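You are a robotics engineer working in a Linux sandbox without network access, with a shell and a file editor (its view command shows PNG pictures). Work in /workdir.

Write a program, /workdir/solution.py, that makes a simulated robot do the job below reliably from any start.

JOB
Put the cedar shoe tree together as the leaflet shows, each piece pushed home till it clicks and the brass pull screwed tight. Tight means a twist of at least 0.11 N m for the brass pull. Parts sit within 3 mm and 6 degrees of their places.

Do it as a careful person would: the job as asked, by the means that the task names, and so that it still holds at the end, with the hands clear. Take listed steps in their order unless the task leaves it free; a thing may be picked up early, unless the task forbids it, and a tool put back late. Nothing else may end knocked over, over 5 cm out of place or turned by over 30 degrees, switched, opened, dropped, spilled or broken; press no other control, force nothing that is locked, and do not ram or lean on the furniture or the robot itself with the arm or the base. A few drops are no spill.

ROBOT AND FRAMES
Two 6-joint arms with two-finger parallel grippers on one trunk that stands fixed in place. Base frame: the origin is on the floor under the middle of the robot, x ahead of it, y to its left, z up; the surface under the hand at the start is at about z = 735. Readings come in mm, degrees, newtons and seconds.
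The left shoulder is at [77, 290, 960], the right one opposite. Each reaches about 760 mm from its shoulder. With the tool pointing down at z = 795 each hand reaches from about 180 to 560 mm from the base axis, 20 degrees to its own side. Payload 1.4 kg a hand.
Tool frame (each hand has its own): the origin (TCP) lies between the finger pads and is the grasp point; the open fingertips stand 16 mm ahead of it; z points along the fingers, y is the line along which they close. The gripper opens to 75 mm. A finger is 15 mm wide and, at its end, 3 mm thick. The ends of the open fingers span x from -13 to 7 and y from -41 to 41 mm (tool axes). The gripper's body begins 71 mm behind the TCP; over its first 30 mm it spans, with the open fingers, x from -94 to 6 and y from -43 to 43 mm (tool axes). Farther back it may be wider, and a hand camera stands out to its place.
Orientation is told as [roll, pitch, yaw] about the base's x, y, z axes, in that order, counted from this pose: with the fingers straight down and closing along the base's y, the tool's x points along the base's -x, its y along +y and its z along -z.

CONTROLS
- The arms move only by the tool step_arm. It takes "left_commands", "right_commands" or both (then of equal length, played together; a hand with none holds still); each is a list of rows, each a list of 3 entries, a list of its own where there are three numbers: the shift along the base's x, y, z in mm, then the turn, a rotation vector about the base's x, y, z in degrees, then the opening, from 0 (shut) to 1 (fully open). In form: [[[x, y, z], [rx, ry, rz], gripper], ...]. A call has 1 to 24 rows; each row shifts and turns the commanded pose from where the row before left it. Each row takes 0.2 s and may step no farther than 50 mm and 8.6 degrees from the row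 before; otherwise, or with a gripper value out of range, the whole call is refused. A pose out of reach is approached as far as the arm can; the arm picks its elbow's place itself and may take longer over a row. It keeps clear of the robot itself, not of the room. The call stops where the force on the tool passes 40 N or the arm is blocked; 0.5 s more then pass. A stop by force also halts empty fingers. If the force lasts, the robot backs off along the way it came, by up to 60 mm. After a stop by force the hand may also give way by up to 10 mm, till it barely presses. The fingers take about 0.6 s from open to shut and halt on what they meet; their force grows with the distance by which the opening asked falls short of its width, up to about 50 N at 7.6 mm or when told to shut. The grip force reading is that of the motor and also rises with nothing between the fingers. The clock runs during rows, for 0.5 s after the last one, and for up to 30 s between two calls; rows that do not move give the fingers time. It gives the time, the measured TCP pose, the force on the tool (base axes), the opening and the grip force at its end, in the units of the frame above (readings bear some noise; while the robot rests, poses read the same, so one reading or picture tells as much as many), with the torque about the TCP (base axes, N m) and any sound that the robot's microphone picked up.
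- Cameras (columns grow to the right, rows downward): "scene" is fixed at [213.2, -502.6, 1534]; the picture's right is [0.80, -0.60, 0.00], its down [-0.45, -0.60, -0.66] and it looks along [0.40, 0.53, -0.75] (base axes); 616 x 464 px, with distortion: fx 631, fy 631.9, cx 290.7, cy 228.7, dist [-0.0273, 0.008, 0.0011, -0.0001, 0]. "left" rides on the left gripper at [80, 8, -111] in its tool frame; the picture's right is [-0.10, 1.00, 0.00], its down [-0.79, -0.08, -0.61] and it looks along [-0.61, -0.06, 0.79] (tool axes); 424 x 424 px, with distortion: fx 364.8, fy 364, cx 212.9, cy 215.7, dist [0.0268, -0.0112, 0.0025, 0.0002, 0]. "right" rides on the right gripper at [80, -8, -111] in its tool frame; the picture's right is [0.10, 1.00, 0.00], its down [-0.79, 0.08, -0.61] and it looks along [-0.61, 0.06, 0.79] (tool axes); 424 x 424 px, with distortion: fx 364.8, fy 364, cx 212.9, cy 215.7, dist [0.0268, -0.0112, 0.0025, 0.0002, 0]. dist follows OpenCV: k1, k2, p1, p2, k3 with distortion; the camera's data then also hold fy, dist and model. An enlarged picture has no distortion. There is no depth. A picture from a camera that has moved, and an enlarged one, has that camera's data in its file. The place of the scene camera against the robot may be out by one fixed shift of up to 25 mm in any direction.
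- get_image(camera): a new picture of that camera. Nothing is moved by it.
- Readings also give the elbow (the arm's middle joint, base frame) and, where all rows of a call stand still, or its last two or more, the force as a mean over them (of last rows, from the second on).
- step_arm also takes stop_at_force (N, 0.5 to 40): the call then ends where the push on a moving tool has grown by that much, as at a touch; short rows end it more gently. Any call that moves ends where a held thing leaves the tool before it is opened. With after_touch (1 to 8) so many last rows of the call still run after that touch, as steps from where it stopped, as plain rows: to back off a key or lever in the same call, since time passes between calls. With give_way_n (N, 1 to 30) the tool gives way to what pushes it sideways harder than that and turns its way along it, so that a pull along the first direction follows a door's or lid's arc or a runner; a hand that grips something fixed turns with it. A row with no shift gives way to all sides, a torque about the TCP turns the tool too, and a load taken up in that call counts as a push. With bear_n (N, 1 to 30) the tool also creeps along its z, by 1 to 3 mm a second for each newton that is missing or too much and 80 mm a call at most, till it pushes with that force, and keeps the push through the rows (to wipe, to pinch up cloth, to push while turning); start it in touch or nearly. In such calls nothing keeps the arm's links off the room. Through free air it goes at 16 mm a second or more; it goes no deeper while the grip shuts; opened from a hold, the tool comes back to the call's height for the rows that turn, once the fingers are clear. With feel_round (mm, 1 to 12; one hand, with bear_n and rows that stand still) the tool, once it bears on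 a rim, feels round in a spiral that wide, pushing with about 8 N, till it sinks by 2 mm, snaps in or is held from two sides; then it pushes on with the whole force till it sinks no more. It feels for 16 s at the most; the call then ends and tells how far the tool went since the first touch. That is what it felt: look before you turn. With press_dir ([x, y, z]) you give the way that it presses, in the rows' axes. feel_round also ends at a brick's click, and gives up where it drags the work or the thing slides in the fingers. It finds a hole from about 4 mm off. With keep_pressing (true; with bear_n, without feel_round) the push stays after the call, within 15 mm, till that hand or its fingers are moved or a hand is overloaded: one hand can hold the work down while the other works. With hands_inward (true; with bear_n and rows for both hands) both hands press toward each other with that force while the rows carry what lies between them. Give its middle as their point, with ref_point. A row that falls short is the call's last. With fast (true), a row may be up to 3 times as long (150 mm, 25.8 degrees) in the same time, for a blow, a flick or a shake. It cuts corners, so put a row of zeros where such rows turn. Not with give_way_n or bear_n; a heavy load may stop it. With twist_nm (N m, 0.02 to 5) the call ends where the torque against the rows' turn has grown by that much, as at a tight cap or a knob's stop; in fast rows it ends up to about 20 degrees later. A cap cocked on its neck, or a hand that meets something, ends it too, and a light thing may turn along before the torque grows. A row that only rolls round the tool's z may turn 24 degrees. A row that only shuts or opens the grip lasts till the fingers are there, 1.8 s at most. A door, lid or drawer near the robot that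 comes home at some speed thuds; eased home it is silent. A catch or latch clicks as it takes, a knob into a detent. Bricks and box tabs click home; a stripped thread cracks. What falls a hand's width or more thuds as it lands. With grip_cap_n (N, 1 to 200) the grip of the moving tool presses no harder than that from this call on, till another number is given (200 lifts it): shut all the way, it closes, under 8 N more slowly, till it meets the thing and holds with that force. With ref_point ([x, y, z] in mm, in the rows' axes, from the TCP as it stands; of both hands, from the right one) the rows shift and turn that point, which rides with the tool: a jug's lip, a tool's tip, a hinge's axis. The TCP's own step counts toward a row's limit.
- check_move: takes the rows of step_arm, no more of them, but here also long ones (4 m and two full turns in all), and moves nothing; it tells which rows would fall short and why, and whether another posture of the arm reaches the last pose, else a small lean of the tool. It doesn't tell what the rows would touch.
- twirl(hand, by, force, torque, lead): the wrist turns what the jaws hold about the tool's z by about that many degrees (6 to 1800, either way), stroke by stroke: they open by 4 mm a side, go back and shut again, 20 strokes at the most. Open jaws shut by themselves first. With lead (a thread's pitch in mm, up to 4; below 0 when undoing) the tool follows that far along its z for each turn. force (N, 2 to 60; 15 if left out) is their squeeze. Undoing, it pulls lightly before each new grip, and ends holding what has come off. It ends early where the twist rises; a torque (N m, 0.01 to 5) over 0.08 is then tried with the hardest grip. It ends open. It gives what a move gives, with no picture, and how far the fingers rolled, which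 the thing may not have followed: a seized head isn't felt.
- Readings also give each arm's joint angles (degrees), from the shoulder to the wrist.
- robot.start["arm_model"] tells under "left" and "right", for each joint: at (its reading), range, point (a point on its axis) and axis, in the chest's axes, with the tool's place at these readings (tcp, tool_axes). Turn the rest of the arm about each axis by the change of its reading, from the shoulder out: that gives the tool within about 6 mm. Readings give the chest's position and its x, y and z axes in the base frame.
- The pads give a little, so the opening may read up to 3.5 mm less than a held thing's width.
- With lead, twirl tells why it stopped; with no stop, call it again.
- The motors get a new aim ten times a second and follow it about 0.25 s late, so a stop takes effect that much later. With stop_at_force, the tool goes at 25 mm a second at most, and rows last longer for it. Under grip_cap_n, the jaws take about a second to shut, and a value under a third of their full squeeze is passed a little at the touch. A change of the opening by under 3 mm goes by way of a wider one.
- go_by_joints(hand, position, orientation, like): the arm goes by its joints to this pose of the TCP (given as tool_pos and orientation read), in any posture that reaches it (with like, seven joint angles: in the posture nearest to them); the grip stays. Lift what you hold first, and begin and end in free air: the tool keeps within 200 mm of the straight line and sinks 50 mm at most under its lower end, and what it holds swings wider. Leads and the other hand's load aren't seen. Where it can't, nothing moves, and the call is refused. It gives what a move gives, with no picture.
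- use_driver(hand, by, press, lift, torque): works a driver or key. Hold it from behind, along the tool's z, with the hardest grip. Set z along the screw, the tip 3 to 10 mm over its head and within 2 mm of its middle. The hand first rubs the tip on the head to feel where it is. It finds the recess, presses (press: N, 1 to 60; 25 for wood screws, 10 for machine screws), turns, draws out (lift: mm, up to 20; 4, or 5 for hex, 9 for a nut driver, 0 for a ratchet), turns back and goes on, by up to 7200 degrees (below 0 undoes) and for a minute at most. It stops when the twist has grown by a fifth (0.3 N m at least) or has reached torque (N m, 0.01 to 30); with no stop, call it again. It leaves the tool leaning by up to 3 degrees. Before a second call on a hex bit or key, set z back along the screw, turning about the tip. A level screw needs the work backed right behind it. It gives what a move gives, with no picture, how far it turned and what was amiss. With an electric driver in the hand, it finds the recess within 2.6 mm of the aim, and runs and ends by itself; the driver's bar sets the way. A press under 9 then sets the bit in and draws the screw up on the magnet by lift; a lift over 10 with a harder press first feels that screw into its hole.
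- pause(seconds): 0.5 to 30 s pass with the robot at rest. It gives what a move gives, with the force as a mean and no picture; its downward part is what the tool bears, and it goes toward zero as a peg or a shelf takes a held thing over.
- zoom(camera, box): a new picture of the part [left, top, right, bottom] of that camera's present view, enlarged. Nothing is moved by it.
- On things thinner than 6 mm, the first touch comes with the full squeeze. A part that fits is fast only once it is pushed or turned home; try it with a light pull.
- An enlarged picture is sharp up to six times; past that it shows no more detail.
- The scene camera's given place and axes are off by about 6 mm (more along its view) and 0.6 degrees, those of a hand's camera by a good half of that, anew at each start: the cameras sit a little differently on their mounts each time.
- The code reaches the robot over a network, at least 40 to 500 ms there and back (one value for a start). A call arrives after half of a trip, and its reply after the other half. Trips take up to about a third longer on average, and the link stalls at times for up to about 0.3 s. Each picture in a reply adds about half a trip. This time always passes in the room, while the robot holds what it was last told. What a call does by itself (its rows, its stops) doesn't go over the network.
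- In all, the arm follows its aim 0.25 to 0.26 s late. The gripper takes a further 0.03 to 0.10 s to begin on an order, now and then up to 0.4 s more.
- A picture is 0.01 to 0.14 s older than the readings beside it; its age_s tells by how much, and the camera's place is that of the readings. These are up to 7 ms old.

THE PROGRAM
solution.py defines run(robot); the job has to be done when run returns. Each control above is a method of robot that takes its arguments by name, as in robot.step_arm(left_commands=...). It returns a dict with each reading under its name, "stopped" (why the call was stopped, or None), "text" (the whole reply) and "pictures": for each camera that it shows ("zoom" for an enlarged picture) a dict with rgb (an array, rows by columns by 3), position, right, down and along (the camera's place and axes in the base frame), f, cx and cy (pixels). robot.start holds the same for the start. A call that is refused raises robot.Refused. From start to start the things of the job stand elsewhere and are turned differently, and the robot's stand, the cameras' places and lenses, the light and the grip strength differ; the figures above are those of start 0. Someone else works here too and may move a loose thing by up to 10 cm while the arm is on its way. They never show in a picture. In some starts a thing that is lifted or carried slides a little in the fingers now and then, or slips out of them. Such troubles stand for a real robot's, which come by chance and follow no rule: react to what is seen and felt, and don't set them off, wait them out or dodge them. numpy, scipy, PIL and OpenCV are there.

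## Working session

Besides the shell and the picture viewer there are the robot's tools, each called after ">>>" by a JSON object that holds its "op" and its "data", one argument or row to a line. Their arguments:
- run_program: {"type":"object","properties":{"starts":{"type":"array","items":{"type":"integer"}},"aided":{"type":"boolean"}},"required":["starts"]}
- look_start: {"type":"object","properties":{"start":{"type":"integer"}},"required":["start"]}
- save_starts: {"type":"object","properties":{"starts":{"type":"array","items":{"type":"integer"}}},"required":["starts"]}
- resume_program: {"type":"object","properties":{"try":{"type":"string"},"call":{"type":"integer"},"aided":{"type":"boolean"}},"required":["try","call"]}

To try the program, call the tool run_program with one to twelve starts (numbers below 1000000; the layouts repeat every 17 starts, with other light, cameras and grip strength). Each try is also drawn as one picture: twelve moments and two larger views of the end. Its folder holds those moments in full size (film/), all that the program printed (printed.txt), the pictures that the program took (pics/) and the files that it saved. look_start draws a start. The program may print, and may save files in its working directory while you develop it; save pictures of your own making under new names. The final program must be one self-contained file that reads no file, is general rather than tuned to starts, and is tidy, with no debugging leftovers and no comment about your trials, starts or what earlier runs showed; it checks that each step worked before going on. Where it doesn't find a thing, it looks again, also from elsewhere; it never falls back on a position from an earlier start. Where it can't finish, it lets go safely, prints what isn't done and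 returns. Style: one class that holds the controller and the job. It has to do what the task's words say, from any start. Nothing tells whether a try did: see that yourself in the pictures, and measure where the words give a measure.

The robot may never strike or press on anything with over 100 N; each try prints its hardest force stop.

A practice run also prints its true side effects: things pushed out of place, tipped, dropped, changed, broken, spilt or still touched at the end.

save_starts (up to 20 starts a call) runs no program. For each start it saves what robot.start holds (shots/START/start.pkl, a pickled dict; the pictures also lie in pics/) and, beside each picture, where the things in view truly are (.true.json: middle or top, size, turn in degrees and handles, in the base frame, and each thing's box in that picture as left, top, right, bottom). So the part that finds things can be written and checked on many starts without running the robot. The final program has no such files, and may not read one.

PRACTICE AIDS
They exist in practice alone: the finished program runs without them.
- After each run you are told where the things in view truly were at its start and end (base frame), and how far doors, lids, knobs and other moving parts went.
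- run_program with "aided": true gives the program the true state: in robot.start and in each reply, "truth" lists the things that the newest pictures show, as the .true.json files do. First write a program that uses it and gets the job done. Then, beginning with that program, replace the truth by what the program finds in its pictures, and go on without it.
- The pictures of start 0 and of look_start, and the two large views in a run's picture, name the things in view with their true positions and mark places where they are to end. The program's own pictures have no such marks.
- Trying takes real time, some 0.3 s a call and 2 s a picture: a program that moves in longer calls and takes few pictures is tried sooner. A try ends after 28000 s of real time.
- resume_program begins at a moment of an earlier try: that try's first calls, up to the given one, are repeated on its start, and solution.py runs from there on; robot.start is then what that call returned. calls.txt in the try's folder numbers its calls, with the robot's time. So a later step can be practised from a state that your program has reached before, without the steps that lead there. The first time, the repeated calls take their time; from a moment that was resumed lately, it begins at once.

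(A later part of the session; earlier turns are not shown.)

```bash
cd /workdir && cat src/04_move.py src/05_job.py
```

```text
    def look(self, arm, *wanted):
        """Takes a picture and follows all parts in it. True if the wanted ones are seen."""
        view = self.picture(arm)
        if not arm.calibrated and arm.gap > FULL_GAP - 2:
            arm.calibrated = bool(self.track(view, None, view.grippers[arm.name][:4]))
        for thing in sorted(self.things, key=lambda thing: thing.holder is not arm):
            needed, known = among(thing, wanted), thing.pose is not None
            seen = known and self.track(view, thing, thing.pieces, needed)
            from_behind = known and inverse(self.seen_from(view, thing))[0, 3] < -60
            if not seen and thing.holes and from_behind:
                seen = self.track(view, thing, thing.holes, needed) or seen
            if not seen and (needed or (seen is False and known and not thing.holder)):
                seen = self.detect(view, thing) or seen
            if seen and among(thing, self.tubes) and thing.pose[2, 3] > TABLE + 10:
                self.beds[thing.name] = apply(thing.pose, BED)
            thing.seen = seen
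        if self.camera(view)[2, 3] > TABLE + 280:
            self.map_table(view)
        return all(thing.seen for thing in wanted)

    def map_table(self, view):
        """Notes which spots of the table this picture shows, and which of them are bare."""
        points = apply(inverse(self.camera(view)), CELLS)
        pixels = project(view, points)
        shown = ((pixels > 2) & (pixels < view.size - 3)).all(1)
        known = [solid(part, pose, 8.0) for part, pose in self.solids(view)]
        shown[shown] = ~covered(points[shown], None, known)
        self.surveyed |= shown
        self.bare |= shown & shows(view.bare, pixels)

    def see(self, arm, *wanted, dimly=()):
        """Makes sure, with a second picture if need be, that these things are in sight; of those
        that may show only dimly, that they have not gone."""
        for _ in range(2):
            self.look(arm, *wanted, *dimly)
            missing = [thing for thing in wanted if not thing.seen]
            missing += [thing for thing in dimly if thing.seen is False]
            if not missing:
                return
        raise Trouble(f"the {missing[0].name} is not where it should be")

    # ---- Moving

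    def drive(self, arm, path, **options):
        """Sends an arm through commanded poses. Gives the reason if it was stopped."""
        rows = []
        for pose in path:
            start, step = arm.command, stride(arm.command, pose)
            count = 1 + int(max(np.linalg.norm(step[:3]) / 49, np.linalg.norm(step[3:]) / 8.4))
            for share in np.arange(1, count + 1) / count:
                step = stride(arm.command, between(start, pose, share))
                shift, turn = step[:3].round(1), step[3:].round(2)
                rows.append([shift.tolist(), turn.tolist(), arm.opening])
                spot = arm.command[:3, 3] + shift
                arm.command = frame(turn=turn) @ arm.command
                arm.command[:3, 3] = spot
        for first in range(0, len(rows), 24):
            commands = {arm.name + "_commands": rows[first:first + 24]}
            try:
                reply = self.sense(self.robot.step_arm(**commands, **options))
            except self.robot.Refused as refusal:
                arm.command, arm.astray = arm.read, True
                raise Trouble(f"a move was refused ({refusal})") from refusal
            for hand in self.arms if reply["stopped"] else []:
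                hand.command, hand.astray = hand.read, True
            for thing in self.things:
                if thing.holder and thing.holder.gap < 0.4 * thing.grip.width:
                    self.forget(thing)
                    raise Trouble(f"the {thing.name} has slipped out of the fingers")
            if "out of reach" in reply["text"]:
                arm.command, arm.astray = arm.read, True
            if reply["stopped"] or "out of reach" in reply["text"]:
                return reply["stopped"]
        return None

    def settle(self, arm):
        """Waits till an arm has stopped swinging."""
        for _ in range(5):
            before = arm.read
            self.drive(arm, [arm.command])
            if np.linalg.norm(stride(before, arm.read)) < 1.0:
                break

    def commands(self, arm, poses, loads=None):
        """Commands that take the tool through true poses, allowing for friction and for loads."""
        q, path = arm.q + arm.offsets, []
        for index, pose in enumerate(poses):
            before, (q, miss) = q, joints_for(arm, pose, q)
            if miss > 40:
                raise Trouble(f"the {arm.name} arm cannot go that way")
            arm.way = np.clip((q - before) / 0.04, -1, 1)
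            arm.aim = q - arm.offsets + arm.sag + FRICTION * arm.way
            if loads is not None:
                force, point = loads[index]
                wrench = np.r_[np.degrees(force), np.cross(point - pose[:3, 3], force)] / 1000
                arm.aim = arm.aim + np.degrees(forward(arm, q)[1].T @ wrench / STIFFNESS)
            count = 1 + int(np.abs(q - before)[:3].max() / 9)
            path += [forward(arm, arm.aim - (q - before) * left / count)[0]
                     for left in reversed(range(count))]
        return path

    def glide(self, arm, *goals, speed):
        """Moves through true poses, wherever that ends; speed is in mm a row."""
        stretched = joints_for(arm, goals[-1], arm.q)[0][2] < STRETCHED
        path = self.commands(arm, paced(self.tool(arm), goals, speed / (1 + stretched)))
        if stretched:
            # Spread over the time of one swing, the last step does not set the arm swinging.
            before = ([arm.command] + path)[-2]
            path[-1:] = [between(before, path[-1], share) for share in np.linspace(0.2, 1, 5)]
        stopped = self.drive(arm, path + path[-1:] * 2)
        if stopped and "left the tool" not in stopped:
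            raise Trouble(f"the {arm.name} arm was stopped ({stopped})")

    def move(self, arm, *goals, speed=40.0, corrections=0, may_touch=False):
        """Moves through free air, learning by how much the arm sags. After a stop or a wide miss
        (astray), the pose that the robot aims at is taken anew from where the arm has ended up."""
        for count in range(corrections + 3):
            self.glide(arm, *goals, speed=speed)
            if apart(self.tool(arm), goals[-1]) > 5:
                self.settle(arm)
            misses = [apart(self.tool(arm), goal) for goal in goals]
            wide, lag = misses[-1] > 6, arm.aim - arm.q - FRICTION * arm.way
            if wide and may_touch and not arm.astray:
                break
            if arm.astray or wide or np.abs(lag).max() > 3:
                arm.sag, arm.astray = arm.sag / 2, False
                arm.command = forward(arm, arm.q + arm.sag + FRICTION * arm.way)[0]
            else:
                arm.sag = arm.sag + 0.5 * np.abs(arm.way) * (lag - arm.sag)
            there = misses[-1] < 1 and np.linalg.norm(stride(self.tool(arm), goals[-1])[3:]) < 0.5
            if there or (count >= corrections and not wide) or (goals[1:] and min(misses) > 30):
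                break
            goals = goals[1 + np.argmin(misses):] or goals[-1:]
        if misses[-1] > (10 if may_touch else 16):
            raise Trouble(f"the {arm.name} hand fell {misses[-1]:.0f} mm short of its goal")

    def travel(self, arm, goal, height=100.0):
        """Moves to a pose with the tool this high over the table, turning as the wrist allows."""
        start, level = self.tool(arm), TABLE + height
        step = stride(start, goal)
        if np.linalg.norm(step[:2]) < 25 and np.abs(step[3:]).max() < 30:
            return self.move(arm, goal)
        first, last = [shifted(end, (0, 0, max(0.0, level - end[2, 3]))) for end in (start, goal)]
        return self.move(arm, *self.arc(arm, first, last), goal)

    def arc(self, arm, first, last):
        """Poses within reach along the line from one to another, turned as the joints turn them."""
        q_first = joints_for(arm, first, arm.q, LEEWAY - 3.0)[0]
        q_last = self.posture(arm, last, LEEWAY - 3.0)[0]
        route = []
        for share in np.linspace(0, 1, 2 + int(np.abs(q_last - q_first).max() / 30)):
            q = q_first + share * (q_last - q_first)
            pose = forward(arm, q)[0]
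            pose[:3, 3] = between(first, last, share)[:3, 3]
            route.append(attainable(arm, pose, q))
        return route

    def set_gap(self, arm, gap, rows=1, **options):
        arm.opening = float(np.clip(gap / FULL_GAP, 0, 1))
        self.drive(arm, [arm.command] * rows, **options)

    def posture(self, arm, pose, margin=0.0):
        """The joint angles for a pose, with the elbow up, and by how much they miss it."""
        toward = pose[:2, 3] - arm.points[0, :2]
        bearing = np.degrees(np.arctan2(toward[1], toward[0]))
        roll = (heading(pose @ DOWN) - bearing + 180) % 360 - 180
        signs = np.sign([arm.axes[0, 2], -arm.axes[5] @ arm.zero_pose[:3, 2]])
        seed = np.array([signs[0] * bearing, 40, 110, 30, 90, signs[1] * np.clip(roll, -100, 100)])
        return joints_for(arm, pose, seed, margin)

    def reachable(self, arm, pose, points=(), spare=0.0):
        """Whether the arm reaches a pose with the hand clear of shelf, table and these points."""
        for part in self.hand:
            x, _, z = apply(pose, part.points).T
            planes = solid(part, pose, 3.0)[1]
            if (z < np.where(x < SHELF[0], SHELF[1], TABLE + 3)).any():
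                return False
            if len(points) and (points @ planes[:, :3].T + planes[:, 3]).max(1).min() < 0:
                return False
        return self.posture(arm, pose, LEEWAY + spare + np.outer(arm.offsets, (1, -1)))[1] < 0.5

    # ---- Finding and handling parts

    def lookout(self, arm, spot, height=340.0):
        """A pose from which the arm's camera sees a spot on the table above the fingertips."""
        toward = np.subtract(spot, arm.points[0, :2])
        bearing = np.degrees(np.arctan2(toward[1], toward[0]))
        back = max(np.linalg.norm(toward) - 190, 60)
        lean = np.degrees(np.arctan2(back, height)) - 24
        over = frame((*spot, TABLE + height), (0, 0, bearing))
        return over @ frame((-back, 0, 0), (0, -lean, 0)) @ DOWN @ frame((-80, 0, 111))

    def park(self, arm):
        goal = hand_pose((285, np.sign(arm.points[0, 1]) * 390, TABLE + 190), 0, 5)
        if np.linalg.norm(stride(self.tool(arm), goal)) > 30:
            self.travel(arm, goal, height=170)

    def survey(self, wanted, strict=True):
        """Looks over the table, from one place after another, till these things are found."""
        lost = [thing.last for thing in wanted if thing.pose is None and thing.last is not None]
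        for name, spot in [("left" if y > 0 else "right", (x, y)) for x, y in lost] + LOOKOUTS:
            arm, other = self.arms if name == "left" else self.arms[::-1]
            found = all(thing.pose is not None for thing in wanted)
            if (found and arm.calibrated) or any(thing.holder is arm for thing in self.things):
                continue
            if abs(other.read[1, 3]) < 200:
                self.park(other)
            arm.opening = 1.0
            if self.reachable(arm, self.lookout(arm, spot), spare=-5.0):
                self.travel(arm, self.lookout(arm, spot), height=170)
                self.look(arm, *wanted)
        for thing in wanted:
            if strict and thing.pose is None:
                raise Trouble(f"the {thing.name} is not to be found")

    def plan_grasp(self, arm, thing, grip, lying=None):
        """The reachable grasp nearest to the wanted one, or None: a turn of the thing's frame,
        the tool's pose in the thing's frame, and that pose squared up in the turned frame."""
        lying, points = self.where(thing) if lying is None else lying, self.obstacles(thing)
        options = [(abs(lean - grip.leans[0]) + 1.5 * abs(roll) + abs(yaw - grip.yaws[0])
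                    + abs(turn - grip.turns[0]) / 12, lean, roll, yaw, turn)
                   for lean, yaw, turn in product(grip.leans, grip.yaws, grip.turns)
                   for roll in range(-grip.roll, grip.roll + 1, 4)]
        tip, best = (*grip.tip[:2], max(grip.tip[2], TABLE + 1 - lying[2, 3])), None
        for cost, lean, roll, yaw, turn in sorted(options):
            if best and cost >= best.cost:
                break
            turn, grasp = frame(turn=(0, 0, turn)), hand_pose(tip, yaw, lean, roll)
            if self.approachable(arm, lying @ turn @ grasp, points):
                cost += 0.7 * max(0.0, STRETCHED - self.posture(arm, lying @ turn @ grasp)[0][2])
                if not best or cost < best.cost:
                    best = Record(cost=cost, turn=turn, pose=turn @ grasp,
                                  square=hand_pose(tip, grip.yaws[0], lean))
        return best

    def approachable(self, arm, pose, points, spare=0.0):
        return all(self.reachable(arm, end, points, spare) for end in (pose, pose @ frame(HOVER)))

    def close_in(self, arm, thing, grip):
        """Finds a thing and brings the open fingers round it, following it if it is moved."""
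        vertical = self.where(thing)[2, :3]
        for _ in range(5):
            if thing.pose is None:
                self.survey([thing])
            if self.where(thing)[2, :3] @ vertical < 0.85:
                raise Trouble(f"the {thing.name} does not lie as it did")
            other = self.left if arm is self.right else self.right
            if not any(part.holder is other for part in self.things):
                self.park(other)
            grasp, planned = self.plan_grasp(arm, thing, grip), self.where(thing)
            if grasp is None:
                self.forget(thing)
                raise Trouble(f"the {thing.name} is out of reach")
            arm.opening = 1.0
            for back in HOVER, (0, 0, -grip.clearance):
                self.travel(arm, self.where(thing) @ grasp.pose @ frame(back))
                if not self.look(arm, thing):
                    self.forget(thing)
                    break
                moved = twist(planned, self.where(thing))
                if (np.linalg.norm(moved[:3]) > 30 or np.linalg.norm(moved[3:]) > 10
                        or not self.reachable(arm, self.where(thing) @ grasp.pose, spare=-3.0)):
                    break
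            else:
                arm.opening = grip.gap / FULL_GAP
                goal = self.where(thing) @ grasp.pose
                self.move(arm, goal @ frame((0, 0, 5 - grip.clearance)))
                self.move(arm, goal, speed=15, corrections=2, may_touch=True)
                return grasp
        raise Trouble(f"the {thing.name} could not be kept in sight")

    def pick(self, arm, thing, grip=None):
        """Grips a thing and sees how it sits in the fingers."""
        grip = grip or thing.grip
        grasp = self.close_in(arm, thing, grip)
        lying = self.where(thing)
        thing.origin = lying @ grasp.turn
        self.set_gap(arm, 0, grip_cap_n=grip.force)
        miss = twist(thing.origin @ grasp.square, self.tool(arm))
        # The fingers square up a round thing; a block may stay as askew as it lay.
        for skew in ([0, 0] if thing.spin else [0, 0.5, 1]) * (abs(arm.gap - grip.width) < 5):
            thing.holder = arm
            thing.pose = inverse(nudged(grasp.square, miss * [1, 0, 1, skew, 1, skew]))
            self.doubt(thing, 1.0, 1.5, afresh=True)
            if self.look(arm, thing):
                return
        self.lay(thing, lying, 10.0, 10.0)
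        self.withdraw(arm, grip.gap)
        raise Trouble(f"the {thing.name} could not be gripped")

    def bring(self, thing, pose, **options):
        """Moves a held thing through free air, straight to a pose."""
        self.move(thing.holder, pose @ inverse(thing.pose), **options)

    def ease(self, thing, pose, speed):
        """Moves a held thing toward a pose, where it may touch something."""
        self.glide(thing.holder, pose @ inverse(thing.pose), speed=speed)

    def safe_level(self, thing, route):
        """The height at which a held thing and the hand pass over all along these poses."""
        bodies = [np.vstack([part.points for part in thing.pieces])]
        bodies += [apply(inverse(thing.pose), part.points) for part in self.hand]
        points, level = self.obstacles(thing), TABLE
        for pose in paced(route[0], route[1:], 15):
            flat = inverse(frame(pose[:3, 3], (0, 0, heading(pose))))
            spots = apply(flat, points)[:, :2]
            for body in bodies:
                corners = apply(flat @ pose, body)
                low, high = corners.min(0), corners.max(0)
                under = ((spots > low[:2] - (10, 20)) & (spots < high[:2] + (10, 20))).all(1)
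                level = max(level, points[under, 2].max(initial=TABLE - 13) + 25 - low[2])
        return level

    def carry(self, thing, pose):
        """Carries a held thing to above a pose, as low as the way allows and keeping to the
        robot's side of the table; then sees whether it has slid in the fingers."""
        start = self.where(thing)
        corner = between(start, pose, 0.5)
        if pose[0, 3] < start[0, 3]:
            corner[:2, 3] = pose[0, 3], start[1, 3]
        route = start, corner, pose
        level = max(self.safe_level(thing, route), start[2, 3], pose[2, 3] + 10)
        route = [shifted(stop, (0, 0, level - stop[2, 3])) @ inverse(thing.pose) for stop in route]
        self.move(thing.holder, *route, speed=30)
        self.see(thing.holder, thing)

    def put_down(self, thing, pose):
        arm = thing.holder
        self.carry(thing, pose)
        self.bring(thing, shifted(pose, (0, 0, 10)), speed=20)
        self.see(arm, thing)
        self.ease(thing, shifted(pose, (0, 0, -2)), speed=5)
        self.lay(thing, self.where(thing))
        self.withdraw(arm, arm.gap + 16)
        self.see(arm, thing)

    def withdraw(self, arm, gap):
        """Opens the fingers, draws them back along their length and opens them wide."""
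        self.set_gap(arm, gap, rows=2)
        self.move(arm, attainable(arm, self.tool(arm) @ frame((0, 0, -60)), arm.q), speed=15)
        arm.opening = 1.0
        self.move(arm, attainable(arm, self.tool(arm) @ frame((25, 0, -35)), arm.q))

    # ---- Room to work

    def obstacles(self, *apart_from):
        """Points on all that is known to stand on the table."""
        points = list(self.beds.values()) + [np.full((1, 3), 1e4)]
        for thing in self.things:
            if thing.pose is not None and not thing.holder and not among(thing, apart_from):
                for part in thing.pieces:
                    middle = part.points.mean(0)
                    points += [apply(thing.pose, middle + (part.points[::2] - middle) * share)
                               for share in (1.0, 0.6, 0.2)]
        return np.vstack(points)

    def clutter(self):
        """Spots of the table that have never been seen bare, though nothing known is there."""
        spots = CELLS[self.surveyed & ~self.bare]
        return spots[KDTree(self.obstacles()[:, :2]).query(spots[:, :2])[0] > 16]

    def find_site(self, thing, areas, best, swings, suits):
        """The place nearest to the best x, y and heading that has these areas free and suits."""
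        points, clutter, sites = self.obstacles(thing), self.clutter(), []
        for x, y, swing in product(range(256, NEAR, 8), range(-280, 181, 20), swings):
            site = on_table(x, y, best[2] + swing)
            free = room(site, areas, points).min()
            cost = 0.2 * abs(x - best[0]) + 0.06 * abs(y - best[1]) + 12 * abs(swing) / max(swings)
            if free > 10:
                cost += np.clip(40 - room(site, areas, clutter), 0, 40).sum() / 4
                sites.append((cost - min(free, 25), site))
        sites.sort(key=lambda entry: entry[0])
        return next((site for cost, site in sites if cost < sites[0][0] + 70 and suits(site)), None)

    def within_reach(self, works, points, spare, site):
        return all(self.reachable(getattr(self, name), site @ hand_pose(*pose), points, spare)
                   for work in works for name, *pose in work.poses)

    def stage(self, part, work):
        """Moves the toe, if need be, to a place for this work; best to one for all that follows."""
        toe, points = self.where(self.toe), self.obstacles(self.toe, part)
        if (toe[0, 3] < NEAR and room(toe, work.areas, points).min() > 0
                and (room(toe, work.areas, self.clutter()) < 10).sum() < 6
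                and self.within_reach([work], points, 0.0, toe)):
            return
        self.pick(self.right, self.toe)
        for works in [work, REAR_WORK], [work]:
            site = self.find_site(self.toe, [area for each in works for area in each.areas],
                                  (325, -80, -90), (0, -8, 8, -16, 16),
                                  partial(self.within_reach, works, points, 3.0))
            if site is not None:
                return self.put_down(self.toe, site)
        raise Trouble("there is no room to work")

    def relay(self, arm, thing, grip, tilt):
        """Lays a thing down at this tilt where it can be taken further; False if out of reach."""
        grasp, points = self.plan_grasp(arm, thing, grip), self.obstacles(thing)
        if not grasp:
            return False
        rest = rest_of(thing, thing.pose)
        laid = resting(thing.pieces, side=rest.side, tilt=tilt).pose
        after = rest_of(thing, on_table(0, 0, 0) @ laid)
        corners = apply(laid, thing.pieces[0].points)
        area = np.c_[corners.min(0) - 28, corners.max(0) + 28][:2].ravel()
        best = 400, 20, heading(thing.pose @ grasp.turn @ inverse(rest.pose))

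        def suits(taker, spare, ways, site):
            lying = settled(thing, site @ laid)
            takes = (frame(turn=(0, 0, turn)) @ hand_pose(way.tip, way.yaws[0], way.leans[0])
                     for way in ways for turn in way.turns)
            return self.approachable(arm, site @ laid @ grasp.square, points, 2.0) and any(
                self.approachable(taker, lying @ take, points, spare) for take in takes)

        sequels = [(self.left, 0.0, [thing.grip])]
        if after.tilt:
            sequels = [(arm, 5.0, [relay_grip(thing, after, *way) for way in TIPPING])]
        if after is not rest:
            sequels.append((arm, 5.0, [relay_grip(thing, after, *way) for way in SHIFTING]))
        for sequel in sequels:
            site = self.find_site(thing, [area], best, range(-120, 121, 30), partial(suits, *sequel))
            if site is not None:
                self.pick(arm, thing, grip)
                self.put_down(thing, site @ laid)
                return True
        return False

    def ready(self, thing):
        """Sees to it that a thing stands where the left hand can take it."""
        for _ in range(6):
            rest = rest_of(thing, thing.pose)
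            if not rest.tilt and self.plan_grasp(self.left, thing, thing.grip):
                return
            ways = [(way, rest.tilt - TIPPED_BY) for way in TIPPING if rest.tilt]
            ways += [(way, rest.tilt) for way in SHIFTING]
            if not any(self.relay(arm, thing, relay_grip(thing, rest, *way), tilt)
                       for way, tilt in ways for arm in self.arms[::-1]):
                break
        self.forget(thing)
        raise Trouble(f"the {thing.name} cannot be stood up within reach")
```

```bash
cd /workdir && cat src/06_steps.py
```

```text
    # ---- The job

    def misfit(self, thing, seat):
        """How far a thing is from its seat in the toe's frame."""
        return twist(self.where(self.toe) @ frame(seat), self.where(thing))

    def seat_pose(self, seat, offset=(0, 0, 0)):
        return self.where(self.toe) @ frame(np.add(seat, offset))

    def attach(self, thing, seat):
        """Notes that a thing has become part of the toe."""
        self.toe.pieces = self.toe.pieces + [placed(part, frame(seat)) for part in thing.pieces]
        self.things = [other for other in self.things if other is not thing]

    def wing_on_pins(self, out):
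        miss = self.misfit(self.wing, WING_SEAT)
        return abs(miss[0]) < 3 and -out < miss[1] < 3 and abs(miss[5]) < 5

    def offer_wing(self):
        """Stands the wing just before the tips of its pins."""
        arm, toe, wing = self.right, self.toe, self.wing
        self.pick(arm, wing)
        self.carry(wing, self.seat_pose(WING_SEAT, (0, -28, 0)))
        for offset in (0, -25, 12), (0, -16.5, 2.5):
            before = self.where(toe)
            self.bring(wing, self.seat_pose(WING_SEAT, offset), speed=12, corrections=2)
            self.see(arm, wing, dimly=[toe])
            if np.linalg.norm(twist(before, self.where(toe))) > 15:
                raise Trouble("the toe block has been moved")
        self.bring(wing, self.seat_pose(WING_SEAT, (0, -16.5, 1.5)), speed=8, corrections=3)
        self.ease(wing, self.seat_pose(WING_SEAT, (0, -16.5, -1)), speed=8)
        self.lay(wing, self.where(wing))
        self.set_gap(arm, arm.gap + 6, rows=3)
        self.move(arm, shifted(self.tool(arm), (0, 0, 55)), speed=12)
        self.inspect_wing()

    def inspect_wing(self):
        """Looks at toe and wing from above, where both show in full."""
        self.doubt(self.toe, 2.0, 2.0)
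        self.doubt(self.wing, 2.0, 2.0)
        self.right.opening = 1.0
        self.move(self.right, self.where(self.toe) @ hand_pose((55, -15, 87), 180, 20))
        self.see(self.right, self.toe, self.wing)

    def slide_wing(self):
        """Slides the wing onto its pins with the side of the shut fingers."""
        arm = self.right
        arm.opening = 0.0

        def beside(y, z):
            return self.where(self.toe) @ hand_pose((42, y, z), 180, 20)

        self.move(arm, beside(-66, 55), beside(-66, 5), speed=12, corrections=1)
        for y in -51, -45, -42:
            self.glide(arm, beside(y, 5), speed=2)
            finger = apply(inverse(self.where(self.wing)) @ self.tool(arm), (0, 0, 16))[1]
            self.wing.pose = self.wing.pose @ frame((0, max(0.0, finger + 45), 0))
            self.doubt(self.wing, 3.0, 2.0)
            self.doubt(self.toe, 2.0, 2.0)
            self.look(arm, self.wing, self.toe)
            if self.wing_on_pins(3):
                break
        self.move(arm, beside(-54, 5), beside(-54, 60), speed=15)
        self.inspect_wing()

    def squeeze_wing(self):
        """Squeezes toe and wing together, as far forward as the fingers go round them."""
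        arm = self.right
        self.close_in(arm, self.toe, PAIR_GRIP)
        start, forward_axis = self.tool(arm), self.where(self.toe)[:3, 0]
        for ahead, force in (4, 15), (4, 40), (7, 40), (9, 60):
            if self.clicks == self.fitted:
                self.set_gap(arm, FULL_GAP)
                self.glide(arm, shifted(start, forward_axis * ahead), speed=3)
                self.set_gap(arm, 0, rows=3, grip_cap_n=force)
        self.withdraw(arm, FULL_GAP)
        self.inspect_wing()

    def fit_wing(self):
        if not self.wing_on_pins(7):
            self.stage(self.wing, WING_WORK)
            self.offer_wing()
            if not self.wing_on_pins(24):
                raise Trouble("the side wing does not face its pins")
            self.slide_wing()
            if not self.wing_on_pins(7):
                raise Trouble("the side wing does not go onto its pins")
        self.squeeze_wing()
        if not (self.clicks > self.fitted and self.wing_on_pins(3)):
            raise Trouble("the side wing does not click")
        self.attach(self.wing, WING_SEAT)
        self.toe.grip = PAIR_GRIP

    def steady(self):
        """Sets the right hand's fingertips on the toe and holds it down on the table."""
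        before = self.where(self.toe)
        self.close_in(self.right, self.toe, STEADY_GRIP)
        if np.linalg.norm(twist(before, self.where(self.toe))) > 30:
            raise Trouble("the toe block has been moved")
        self.bear_down(8.0)

    def bear_down(self, drop=0.0):
        """Presses on the toe with the right hand; any stop of either arm ends this."""
        arm, goal = self.right, shifted(self.tool(self.right), (0, 0, -drop))
        loads = [(self.where(self.toe)[:3, :3] @ [-0.12, 0, -1] * force, apply(goal, (0, 0, 12)))
                 for force in (0, 1, 4, 8, 13, 13, 13)]
        self.drive(arm, self.commands(arm, [goal] * len(loads), loads))
        self.doubt(self.toe, 1.5, 1.0)

    def let_toe_go(self):
        self.move(self.right, shifted(self.tool(self.right), (0, 0, 45)), speed=15)
        self.doubt(self.toe, 1.5, 1.0)
        self.park(self.right)

    def thrust(self, thing, seat, ahead, force):
        """Moves a held thing on along its line and pushes. Gives how far it has yet to go."""
        arm = thing.holder
        goal = self.seat_pose(seat, (self.misfit(thing, seat)[0] + ahead, 0, 0.3))
        load = goal[:3, 0] * force, apply(goal, thing.middle * [0, 1, 1])
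        aim = self.commands(arm, [goal @ inverse(thing.pose)], [load])[-1]
        if self.drive(arm, [between(arm.command, aim, 0.5)] + [aim] * 3):
            self.bear_down()
        return -self.misfit(thing, seat)[0]

    def push_home(self, thing, seat):
        """Pushes harder wherever the thing sticks. True once it has clicked in its seat."""
        force, clicks, short = 0.0, self.clicks, -self.misfit(thing, seat)[0]
        while self.clicks == clicks and short > -8 and force < (5 if short > 12 else 9.5):
            before, short = short, self.thrust(thing, seat, 4.0, force)
            if self.clicks == clicks and before - short < 1.5:
                force += 1.5
        if self.clicks > clicks:
            short = self.thrust(thing, seat, 0.0, min(force + 3, 8))
        self.thrust(thing, seat, 0.0, 0.0)
        return self.clicks > clicks and short < 8

    def fit_from_behind(self, thing, seat):
        """Pushes a tube or the heel home while the other hand holds the toe."""
        arm, toe, ready = self.left, self.toe, (-SOCKET - 45, 0, 0)
        self.stage(thing, REAR_WORK)
        self.ready(thing)
        self.pick(arm, thing)
        if thing is not self.heel:
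            # A tube hides the toe from behind, so the toe is first seen from above.
            self.carry(thing, self.seat_pose(seat, (20, 0, 70 - seat[2])))
            self.see(arm, toe)
        self.carry(thing, self.seat_pose(seat, ready))
        self.steady()
        for across, up in SEARCH[:1] + SEARCH[:7]:
            aim = np.add(seat, (0, across, up))
            self.bring(thing, self.seat_pose(aim, (-SOCKET - 28, 0, 1)), speed=15, corrections=1)
            self.see(arm, thing, dimly=[toe])
            self.bring(thing, self.seat_pose(aim, (-SOCKET - 6, 0, 0.5)), speed=12, corrections=2)
            self.see(arm, thing)
            if self.push_home(thing, aim):
                self.attach(thing, seat)
                toe.holes = toe.holes[1:]
                self.withdraw(arm, arm.gap + 16)
                self.let_toe_go()
                return
            self.ease(thing, self.seat_pose(aim, (-SOCKET - 10, 0, 0.5)), speed=4)
            self.doubt(toe, 3.0, 2.0)
        raise Trouble(f"the {thing.name} does not go home")

    def over_stud(self, height, yaw):
        """A pose on the stud's axis, this high above the heel."""
        return frame(self.seat_pose(PULL_SEAT, (0, 0, height))[:3, 3], (0, 0, yaw))

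    def pull_height(self):
        """Sees how high the pull, standing free on the stud, is above the heel."""
        arm, pull = self.left, self.pull
        pull.holder, pull.pose = None, self.over_stud(3, 0)
        self.doubt(pull, 3.0, 0.0, afresh=True)
        self.doubt(self.toe, 1.0, 1.0)
        self.see(arm, self.toe, pull)
        middle = apply(pull.pose, pull.middle)
        ray = middle - self.camera(Record(arm=arm))[:3, 3]
        off_axis = middle[:2] - self.over_stud(0, 0)[:2, 3]
        if np.linalg.norm(off_axis) > 10 or pull.pose[2, 3] < TABLE + 40:
            raise Trouble("the brass pull is not on its stud")
        height = pull.pose[2, 3] - self.over_stud(0, 0)[2, 3]
        return height - ray[2] * (off_axis @ ray[:2]) / (ray[:2] @ ray[:2])

    def swing(self, first, last, height, press=0.0, **options):
        """Turns the left hand about the stud, its fingertips this high above the heel."""
        arm = self.left
        yaws = np.linspace(first, last, 2 + int(abs(last - first) / 8))[1:]
        poses = [self.over_stud(height, yaw) @ hand_pose((0, 0, 0), 0) for yaw in yaws]
        loads = [(np.array([0, 0, -press * (2 < count < len(poses))]), pose[:3, 3])
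                 for count, pose in enumerate(poses, 1)]
        path = self.commands(arm, poses, loads)
        stopped = self.drive(arm, path + path[-1:] * 2, **options)
        if stopped:
            self.bear_down()
        return stopped

    def start_pull(self, first, last):
        """Sets the pull on the stud and gives it its first turn."""
        arm, pull = self.left, self.pull
        self.pick(arm, pull)
        self.carry(pull, self.over_stud(12, first))
        self.steady()
        self.bring(pull, self.over_stud(26, first), speed=10, corrections=1)
        self.see(arm, pull, self.toe)
        for across, along in SEARCH:
            aim = frame((along, across, 0))
            self.bring(pull, self.over_stud(17, first) @ aim, speed=10, corrections=1)
            self.see(arm, pull, self.toe)
            self.bring(pull, self.over_stud(14.5, first) @ aim, speed=5, corrections=3)
            self.ease(pull, self.over_stud(3, first) @ aim, speed=2)
            self.see(arm, pull, self.toe)
            miss = self.misfit(pull, PULL_SEAT)
            if miss[2] < 9 and np.hypot(*miss[:2]) < 6:
                tips = apply(self.tool(arm), (0, 0, 16))[2] - self.over_stud(0, 0)[2, 3]
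                self.swing(first, last, tips, press=2.0)
                return
            self.ease(pull, shifted(self.where(pull), (0, 0, 17 - miss[2])), speed=5)
        raise Trouble("the brass pull does not go onto its stud")

    def tighten(self, first):
        """Turns the pull on in small steps. True once the twist shows that it is tight."""
        arm, twists = self.left, [0.0]
        for yaw in np.arange(first, first - 45, -3.0):
            self.swing(yaw, yaw - 3, 9)
            twists.append(arm.twist)
            if min(twists[-2:]) > TIGHT:
                return True
        return np.mean(twists[-4:]) > 0.8 * TIGHT

    def screw_pull(self, first, last):
        """Turns the pull down, stroke by stroke, till it is tight."""
        arm, seated = self.left, False
        for _ in range(45):
            self.set_gap(arm, 35)
            self.swing(heading(self.tool(arm) @ DOWN), first, 9)
            height = self.pull_height()
            self.move(arm, self.over_stud(9, first) @ hand_pose((0, 0, 0), 0), may_touch=True)
            self.set_gap(arm, 0, grip_cap_n=45 if seated else 20)
            if seated and self.tighten(first):
                return
            seated = self.swing(first, last, 9, press=1.5 * (height > 4), twist_nm=0.1)
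        raise Trouble("the brass pull does not come tight")

    def fit_pull(self):
        arm, pull = self.left, self.pull
        started = pull.pose[2, 3] > TABLE + 40
        if not started:
            self.stage(pull, REAR_WORK)
            self.ready(pull)
        upright = hand_pose((0, 0, 0), 0)
        yaws = [yaw for yaw in range(-120, 51, 10)
                if self.reachable(arm, self.over_stud(9, yaw) @ upright, spare=-3.0)]
        if len(yaws) < 5:
            raise Trouble("the stud is out of reach")
        if started:
            self.steady()
            self.set_gap(arm, 46)
            self.travel(arm, self.over_stud(45, max(yaws)) @ upright)
            self.pull_height()
            self.move(arm, self.over_stud(9, max(yaws)) @ upright, speed=15, may_touch=True)
        else:
            self.start_pull(max(yaws), min(yaws))
        self.screw_pull(max(yaws), min(yaws))
        self.withdraw(arm, 40)
        if self.pull_height() > 3:
            raise Trouble("the brass pull is tight but not down")
        self.attach(pull, PULL_SEAT)
        self.let_toe_go()

    # ---- Mishaps, and the job as a whole

    def free_hand(self, arm):
        """Puts what a hand holds back where it was, and takes the hand out of the way."""
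        for thing in self.things:
            if thing.holder is arm:
                try:
                    self.see(arm, thing)
                    self.put_down(thing, thing.origin)
                except Trouble:
                    self.lower_blindly(thing)
        if self.tool(arm)[2, 3] < TABLE + 85:
            self.withdraw(arm, arm.gap + 10)
        self.park(arm)

    def lower_blindly(self, thing):
        """Brings whatever may still be in the fingers down to the table, and forgets the thing."""
        arm = thing.holder
        if arm and arm.gap > thing.grip.width - 6:
            depth = max(self.where(thing)[2, 3] - TABLE, 0.0)
            self.drive(arm, [shifted(arm.command, (0, 0, -depth))], stop_at_force=12)
        self.forget(thing)

    def recover(self):
        """Frees both hands after a mishap; what was not seen has to be found anew."""
        for arm in self.arms[::-1]:
            for _ in range(2):
                try:
                    self.free_hand(arm)
                    break
                except Trouble as trouble:
                    print(f"Trouble with the {arm.name} hand: {trouble}.")
            joints = arm.slot + np.arange(6)
            self.cov[joints, joints] += 0.25
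        for thing in self.things:
            if thing.seen is False:
                self.forget(thing)

    def attempt(self, part, step):
        """Tries a step till its part is fitted."""
        self.fitted = self.clicks
        for _ in range(8):
            try:
                self.survey([self.toe, part])
                step()
            except Trouble as trouble:
                print(f"Trouble with the {part.name}: {trouble}.")
                self.recover()
            if not among(part, self.things):
                return True
        return False

    def run(self):
        steps = [(self.wing, self.fit_wing)]
        steps += [(tube, partial(self.fit_from_behind, tube, seat))
                  for tube, seat in zip(self.tubes, TUBE_SEATS)]
        steps += [(self.heel, partial(self.fit_from_behind, self.heel, HEEL_SEAT)),
                  (self.pull, self.fit_pull)]
        self.survey(self.things, strict=False)
        while steps and self.attempt(*steps[0]):
            steps.pop(0)
        self.recover()
        if steps:
            print("Not fitted:", ", ".join(part.name for part, _ in steps) + ".")
        else:
            print("The shoe tree is put together.")


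def run(robot):
    ShoeTreeJob(robot).run()
```

```bash
cd /workdir && cat src/dev.py src/xf.py src/xr.py tools/offline.py tools/ed.py tools/lg.sh; ls scratch | head -150
```

```text
# ======== development harness (not part of the final program)
import pickle, os, sys, time, traceback, copy
np.set_printoptions(suppress=True, linewidth=200, precision=1)
TRUE = {'cedar toe block': ('toe', 78.3, (58, 13, 26)), 'cedar side wing': ('wing', -40.7, (51, -27.4, 24)),
        'cedar heel block': ('heel', -113.5, (-31.4, 1.4, 25))}
class Proxy:
    Refused = None
    def __init__(s, robot, n=0):
        s.r = robot; s.start = robot.start; s.n = n; s.Refused = robot.Refused; s.truth = {}; s.log = []; s.last = robot.start
    def __getattr__(s, name):
        f = getattr(s.r, name)
        def call(**kw):
            out = f(**kw); s.n += 1
            if 't' in out: s.last = out
            s.any = out
            for t in out.get('truth') or []: s.truth[t['name']] = t
            lines = [l for l in out.get('text', '').split('\n') if not l.startswith(('t:', 'left_', 'right_', 'chest', 'left joints', 'right joints', 'Picture', 'picture'))]
            if name not in ('get_image', 'zoom') and (lines or out['stopped']): print(f'  [{s.n}] {name}:', ' | '.join(lines)[:400], out['stopped'] or '')
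            s.log.append((name, kw, {k: v for k, v in out.items() if k != 'pictures'}))
            return out
        return call
class Dev(ShoeTreeJob):
    def say(s, *a): print(f'[{s.robot.n}]', *a)
    def point(s, name):
        d = {k: v for k, v in s.__dict__.items() if k not in ('robot', 'shots', 'view')}
        pickle.dump((s.robot.n, d), open(f'cp_{name}.pkl', 'wb')); s.say('CHECKPOINT', name, 't', s.robot.last['t'])
    def picture(s, arm, *a, **k):
        s.flush(); before = pickle.dumps({k: v for k, v in s.__dict__.items() if k not in ('robot', 'shots', 'view')})
        v = super().picture(arm, *a, **k); r = s.robot.any
        pic = list(r['pictures'].values())[0]
        s.view = (v, pic['rgb'], s.robot.n); v.notes = []
        pickle.dump((before, r), open(f'v{s.robot.n:03d}.pkl', 'wb'))
        return v
    def sense(s, reply):
        s.flush(); return super().sense(reply)
    def flush(s):
        if getattr(s, 'view', None) is None: return
        v, rgb, n = s.view; s.view = None
        im = np.ascontiguousarray(rgb[..., ::-1])
        for t in s.things + [None]:
            if t is not None and t.pose is None: continue
            for part in (t.pieces if t else v.grippers[v.arm.name][:2]):
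                P, _ = outline(v, part, s.seen_from(v, t), 7)
                for p in project(v, P):
                    if abs(p).max() < 2000: cv2.circle(im, tuple(np.round(p * 4).astype(int).tolist()), 2, (0, 255, 0) if t else (255, 255, 0), -1, cv2.LINE_AA, 2)
        cv2.putText(im, f'{n} {v.arm.name}', (4, 14), 0, 0.5, (255, 0, 0), 1, cv2.LINE_AA)
        cv2.imwrite(f'o{n:03d}.jpg', im)
    def fit(s, view, thing, *a, **k):
        f = super().fit(view, thing, *a, **k); view.lastfit = f; view.notes.append(round(float(f.quality),2)); return f
    def track(s, view, thing, *a, **k):
        view.notes=[]; old = s.seen_from(view, thing); r = super().track(view, thing, *a, **k); f = view.lastfit
        if r is not None or getattr(thing,'holder',None) or (a[1:] and a[1]): s.say(f'track {view.arm.name} {thing.name if thing else "fingers"}{" held" if thing and thing.holder else ""}: {r} q={view.notes} shown={f.shown:.2f} n={f.count}', twist(old, s.seen_from(view, thing)) if r else '', s.versus(thing) if r else '')
        return r
    def detect(s, view, thing, *a, **k):
        r = super().detect(view, thing, *a, **k)
        if r or thing.pose is not None: s.say(f'detect {view.arm.name} {thing.name}: {r}', (s.where(thing)[:3, 3], round(heading(s.where(thing)))) if r else '', s.versus(thing) if r else '')
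        return r
    def versus(s, thing):
        if thing is None: return ''
        for k, (n, dy, c) in TRUE.items():
            if getattr(s, n) is thing and k in s.robot.truth:
                t = s.robot.truth[k]; W = s.where(thing)
                return f"vs truth {apply(W, c) - t['centre']} "
        return ''
    def glide(s, arm, *goals, **k):
        super().glide(arm, *goals, **k)
        s.say(f'move {arm.name} to {goals[-1][:3, 3]} miss {stride(goals[-1], s.tool(arm))}')
    def commands(s, arm, poses, loads=None):
        q, worst = arm.q + arm.offsets, 0
        for p in poses:
            q, m = joints_for(arm, p, q); worst = max(worst, m)
        if worst > 2: s.say('IKMISS', round(worst, 1), q)
        return super().commands(arm, poses, loads)
    def set_gap(s, arm, gap, **k):
        super().set_gap(arm, gap, **k); s.say(f'gap {arm.name} {gap} -> {arm.gap} force {s.robot.last[arm.name + "_grip_force"]}')
    def scene(s, spot=None, half=70):
        p = s.robot.get_image(camera='scene')['pictures']['scene'] if not hasattr(s, 'scenecam') else s.scenecam
        s.scenecam = {k: v for k, v in p.items() if k != 'rgb'}
        if spot is not None:
            d = np.subtract(spot, p['position']); z = d @ p['along']; u = p['cx'] + p['f'] * (d @ p['right']) / z; v = p['cy'] + p['f'] * (d @ p['down']) / z
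            u = int(np.clip(u, half, 616 - half)); v = int(np.clip(v, half * .75 + 1, 463 - half * .75))
            im = s.robot.zoom(camera='scene', box=[u - half, int(v - half * .75), u + half, int(v + half * .75)])['pictures']['zoom']['rgb']
            cv2.imwrite(f'o{s.robot.n:03d}.jpg', im[..., ::-1])
def boot(robot, path=None):
    if path is None: return Dev(Proxy(robot))
    n, d = pickle.load(open(path, 'rb')); job = Dev.__new__(Dev); job.__dict__.update(d); job.robot = Proxy(robot, n)
    return job
def run(robot):
    job = boot(robot, globals().get('RESUME'))
    real = sys.stdout; sys.stdout = open('log.txt', 'w')
    try: experiment(job)
    except Exception: traceback.print_exc(file=sys.stdout)
    job.flush(); pickle.dump(job.robot.log, open('log.pkl', 'wb')); job.point('end')
    sys.stdout.close(); sys.stdout = real; lines = open('log.txt').read().split('\n')
    print('\n'.join(l[:110] for l in lines if l.startswith(('Trouble', 'Not fitted', 'The shoe')) or 'Error' in l or 'CHECKPOINT end' in l)[-700:])
def refresh(job):
    new = ShoeTreeJob(Proxy(type('R', (), dict(start=pickle.load(open('/workdir/shots/2/start.pkl', 'rb')), Refused=None))))
    for t in job.things:
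        n = [o for o in new.things if o.name == t.name][0]
        for k, v in n.__dict__.items():
            if k not in ('pose', 'holder'): setattr(t, k, v)
class Dev2(Dev):
    def attempt(s, part, step):
        s.flush(); s.point(part.name.replace(' ', '_')); return super().attempt(part, step)
    def recover(s):
        s.say('RECOVER'); s.mishaps = getattr(s, 'mishaps', 0) + 1
        if (s.robot.last['t'] > globals().get('LIMIT', 900) or s.mishaps > 6) and among(s.pull, s.things): raise ValueError('dev limit')
        return super().recover()
    def pick(s, arm, thing, grip=None):
        s.say('PICK', arm.name, thing.name); return super().pick(arm, thing, grip)
    def put_down(s, thing, pose):
        s.say('PUT', thing.name, pose[:3, 3], round(heading(pose))); return super().put_down(thing, pose)
    def thrust(s, thing, seat, ahead, force):
        r = super().thrust(thing, seat, ahead, force); s.say(f'thrust {ahead} {force} -> {s.misfit(thing, seat)} F {s.robot.last["left_force"]}'); return r
    def swing(s, first, last, height, press=0.0, **o):
        r = super().swing(first, last, height, press, **o); s.say(f'swing {first:.0f} {last:.0f} h {height:.1f} -> {heading(s.tool(s.left) @ DOWN):.0f} twist {s.left.twist} {r or ""}'); return r
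    def pull_height(s):
        r = super().pull_height(); s.say(f'pull height {r:.1f}'); return r
    def wing_on_pins(s, out):
        s.say('wing misfit', s.misfit(s.wing, WING_SEAT)); return super().wing_on_pins(out)
def experiment(j):
    j.__class__ = Dev2
    j.run()
RESUME='/workdir/runs/027_start25/cp_end.pkl'; LIMIT=1200
def experiment(j):
    j.__class__ = Dev2; j.mishaps = 0
    j.recover(); print(j.attempt(j.pull, j.fit_pull)); j.recover()
import sys,pickle,json,time,importlib.util,subprocess,os
import numpy as np,cv2
sys.path.insert(0,'tools'); from mont import montage
np.set_printoptions(suppress=True,linewidth=200,precision=1)
subprocess.run('tools/build.sh',env=dict(os.environ,OUT='scratch/sol.py'),check=True)
sys.path.insert(0,'scratch'); import sol; from sol import *
class Fake:
    def __init__(s,st): s.start=st; s.reply=st
    def get_image(s,camera): return s.reply
def draw(job,view,rgb,things,k=1):
    im=cv2.resize(np.ascontiguousarray(rgb[...,::-1]),None,fx=k,fy=k)
    for t in things:
        if t is not None and t.pose is None: continue
        pieces=t.pieces if t else view.grippers[view.arm.name][:2]
        for part in pieces:
            P,n=outline(view,part,job.seen_from(view,t),4)
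            for p in project(view,P):
                if abs(p).max()<2000: cv2.circle(im,tuple(np.round(((p+.5)*k-.5)*4).astype(int)),3,(0,255,0) if t else (255,255,0),-1,cv2.LINE_AA,2)
    return im
def replay(path):
    before,r=pickle.load(open(path,'rb')); job=ShoeTreeJob.__new__(ShoeTreeJob); job.__dict__.update(pickle.loads(before))
    refresh(job); job.robot=Fake(r); name=list(r['pictures'])[0]; arm=getattr(job,name); view=job.picture(arm)
    return job,view,r['pictures'][name]['rgb']

def refresh(job):
    new=ShoeTreeJob(Fake(pickle.load(open('shots/2/start.pkl','rb'))))
    for t in job.things:
        n=[o for o in new.things if o.name==t.name][0]
        merged=len(t.pieces)>1 and t.name=='toe block'
        for k,v in n.__dict__.items():
            if k not in('pose','holder') : setattr(t,k,v)
        if merged: t.pieces=t.pieces+new.wing.pieces

def load(path):
    before,r=pickle.load(open(path,'rb')); job=ShoeTreeJob.__new__(ShoeTreeJob); job.__dict__.update(pickle.loads(before))
    new=ShoeTreeJob(Fake(pickle.load(open('shots/2/start.pkl','rb'))))
    for k,v in new.__dict__.items(): job.__dict__.setdefault(k,v)
    for a,b in list(zip(job.arms,new.arms))+[(t,[o for o in new.things if o.name==t.name][0]) for t in job.things]:
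        for k,v in b.__dict__.items(): a.__dict__.setdefault(k,v)
        if hasattr(b,'rests'): a.rests=b.rests
    job.robot=Fake(r); name=list(r['pictures'])[0]; arm=getattr(job,name)
    return job,arm,r['pictures'][name]['rgb']
def edges(job,view,rgb,thing,pieces,pose,k=3,crop=True):
    """green: close edge, yellow: edge but far, red: none"""
    im=cv2.resize(np.ascontiguousarray(rgb[...,::-1]),None,fx=k,fy=k,interpolation=cv2.INTER_CUBIC); allp=[]
    others=[solid(p,q,MARGINS[p.material]) for p,q in job.solids(view,thing)]
    for part in pieces:
        scale=max(apply(pose,part.points)[:,2].mean(),60)/view.focal[0]
        P,N=outline(view,part,pose,max(2,1.2/scale)); px=project(view,P)
        keep=((px>5)&(px<view.size-6)).all(1)
        keep[keep]=~covered(P[keep],part.material,others+[solid(o,pose,.3) for o in pieces if o is not part])
        if not keep.any(): continue
        P,N,px=P[keep],N[keep],px[keep]; off,found=find_edges(view,px,N,part.material,np.ceil(max(1.5,.8/scale))); allp.append(px)
        for p,o,f in zip(px,off,found):
            cv2.circle(im,tuple(np.round(((p+.5)*k-.5)*4).astype(int)),6,(0,0,255) if not f else (0,255,0) if abs(o*scale)<max(.45,.8*scale) else (0,255,255),-1,cv2.LINE_AA,2)
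    if crop and allp:
        px=np.vstack(allp); c=(px.min(0)+px.max(0))/2; h=max((px.max(0)-px.min(0)).max()/2+15,40)
        M=np.float32([[1,0,-(c[0]-h)*k],[0,1,-(c[1]-h)*k]]); im=cv2.warpAffine(im,M,(int(2*h*k),)*2); im=cv2.resize(im,(600,600))
    return im
def sub(path, old, new, count=1):
    s=open(path).read(); assert s.count(old)==count, (path, old, s.count(old)); open(path,'w').write(s.replace(old,new))
def span(path, first, last, new):
    s=open(path).read(); a=s.index(first); b=s.index(last,a) if last else len(s); open(path,'w').write(s[:a]+new+s[b:])
H,P,C,M,J,S=['/workdir/src/'+n for n in ('00_head.py','02_helpers.py','03_core.py','04_move.py','05_job.py','06_steps.py')]
#!/bin/sh
# lg.sh run first last [pattern to drop]
f=/workdir/runs/$1/log.txt; [ -f $f ] || f=/workdir/runs/$1/printed.txt
awk -v a=$2 -v b=$3 '{ if (match($0,/^ *\[[0-9]+\]/)) { s=substr($0,RSTART,RLENGTH); gsub(/[^0-9]/,"",s); n=s+0 } if (n>=a && n<=b) print }' $f | grep -v "step_arm: stops so far: [0-9]* *$" | grep -Ev "${4:-^$}" | sed -E 's/ +/ /g; s/\[ /[/g; s/ \]/]/g; s/; the commanded pose.*//' | cut -c1-${W:-150}
a.png
b.png
col.py
e1.py
e2.py
e3.py
e4.py
e5.py
e50.py
e6.py
fing0.py
fit1.pkl
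fit2.pkl
fit3.pkl
h_new.py
keep
kin1.py
kp.py
m_026_start11.png
m_026_start18.png
m_026_start2.png
m_026_start23.png
m_026_start24.png
m_026_start25.png
m_026_start27.png
m_026_start3.png
m_026_start30.png
m_026_start32.png
m_026_start33.png
m_026_start5.png
o1.txt
o2.txt
sc_a.png
sc_b.png
sol.py
src_026
src_026b
src_027
src_029
src_030
src_bak1
src_bak2
src_before030
step1.py
t1.py
t10.py
t11.py
t12.py
t13.py
t14.py
t15.py
t16.py
t17.py
t18.py
t19.py
t2.py
t20.py
t21.py
t22.out
t22.py
t23.py
t24.py
t25.py
t26.py
t27.py
t28.py
t29.py
t3.py
t30.py
t31.py
t32.py
t4.py
t40.py
t41.py
t5.py
t50.py
t51.py
t52.py
t53.py
t54.py
t54_new.pkl
t54_old.pkl
t55.pkl
t55.py
t56.py
t57.py
t57_old.pkl
t57_ridge.pkl
t57_sig.pkl
t57_tell.pkl
t58.py
t58_old.pkl
t58_sig.pkl
t58_tell.pkl
t59.py
t6.py
t60.py
t61.py
t62.py
t7.py
t8.py
t9.py
```

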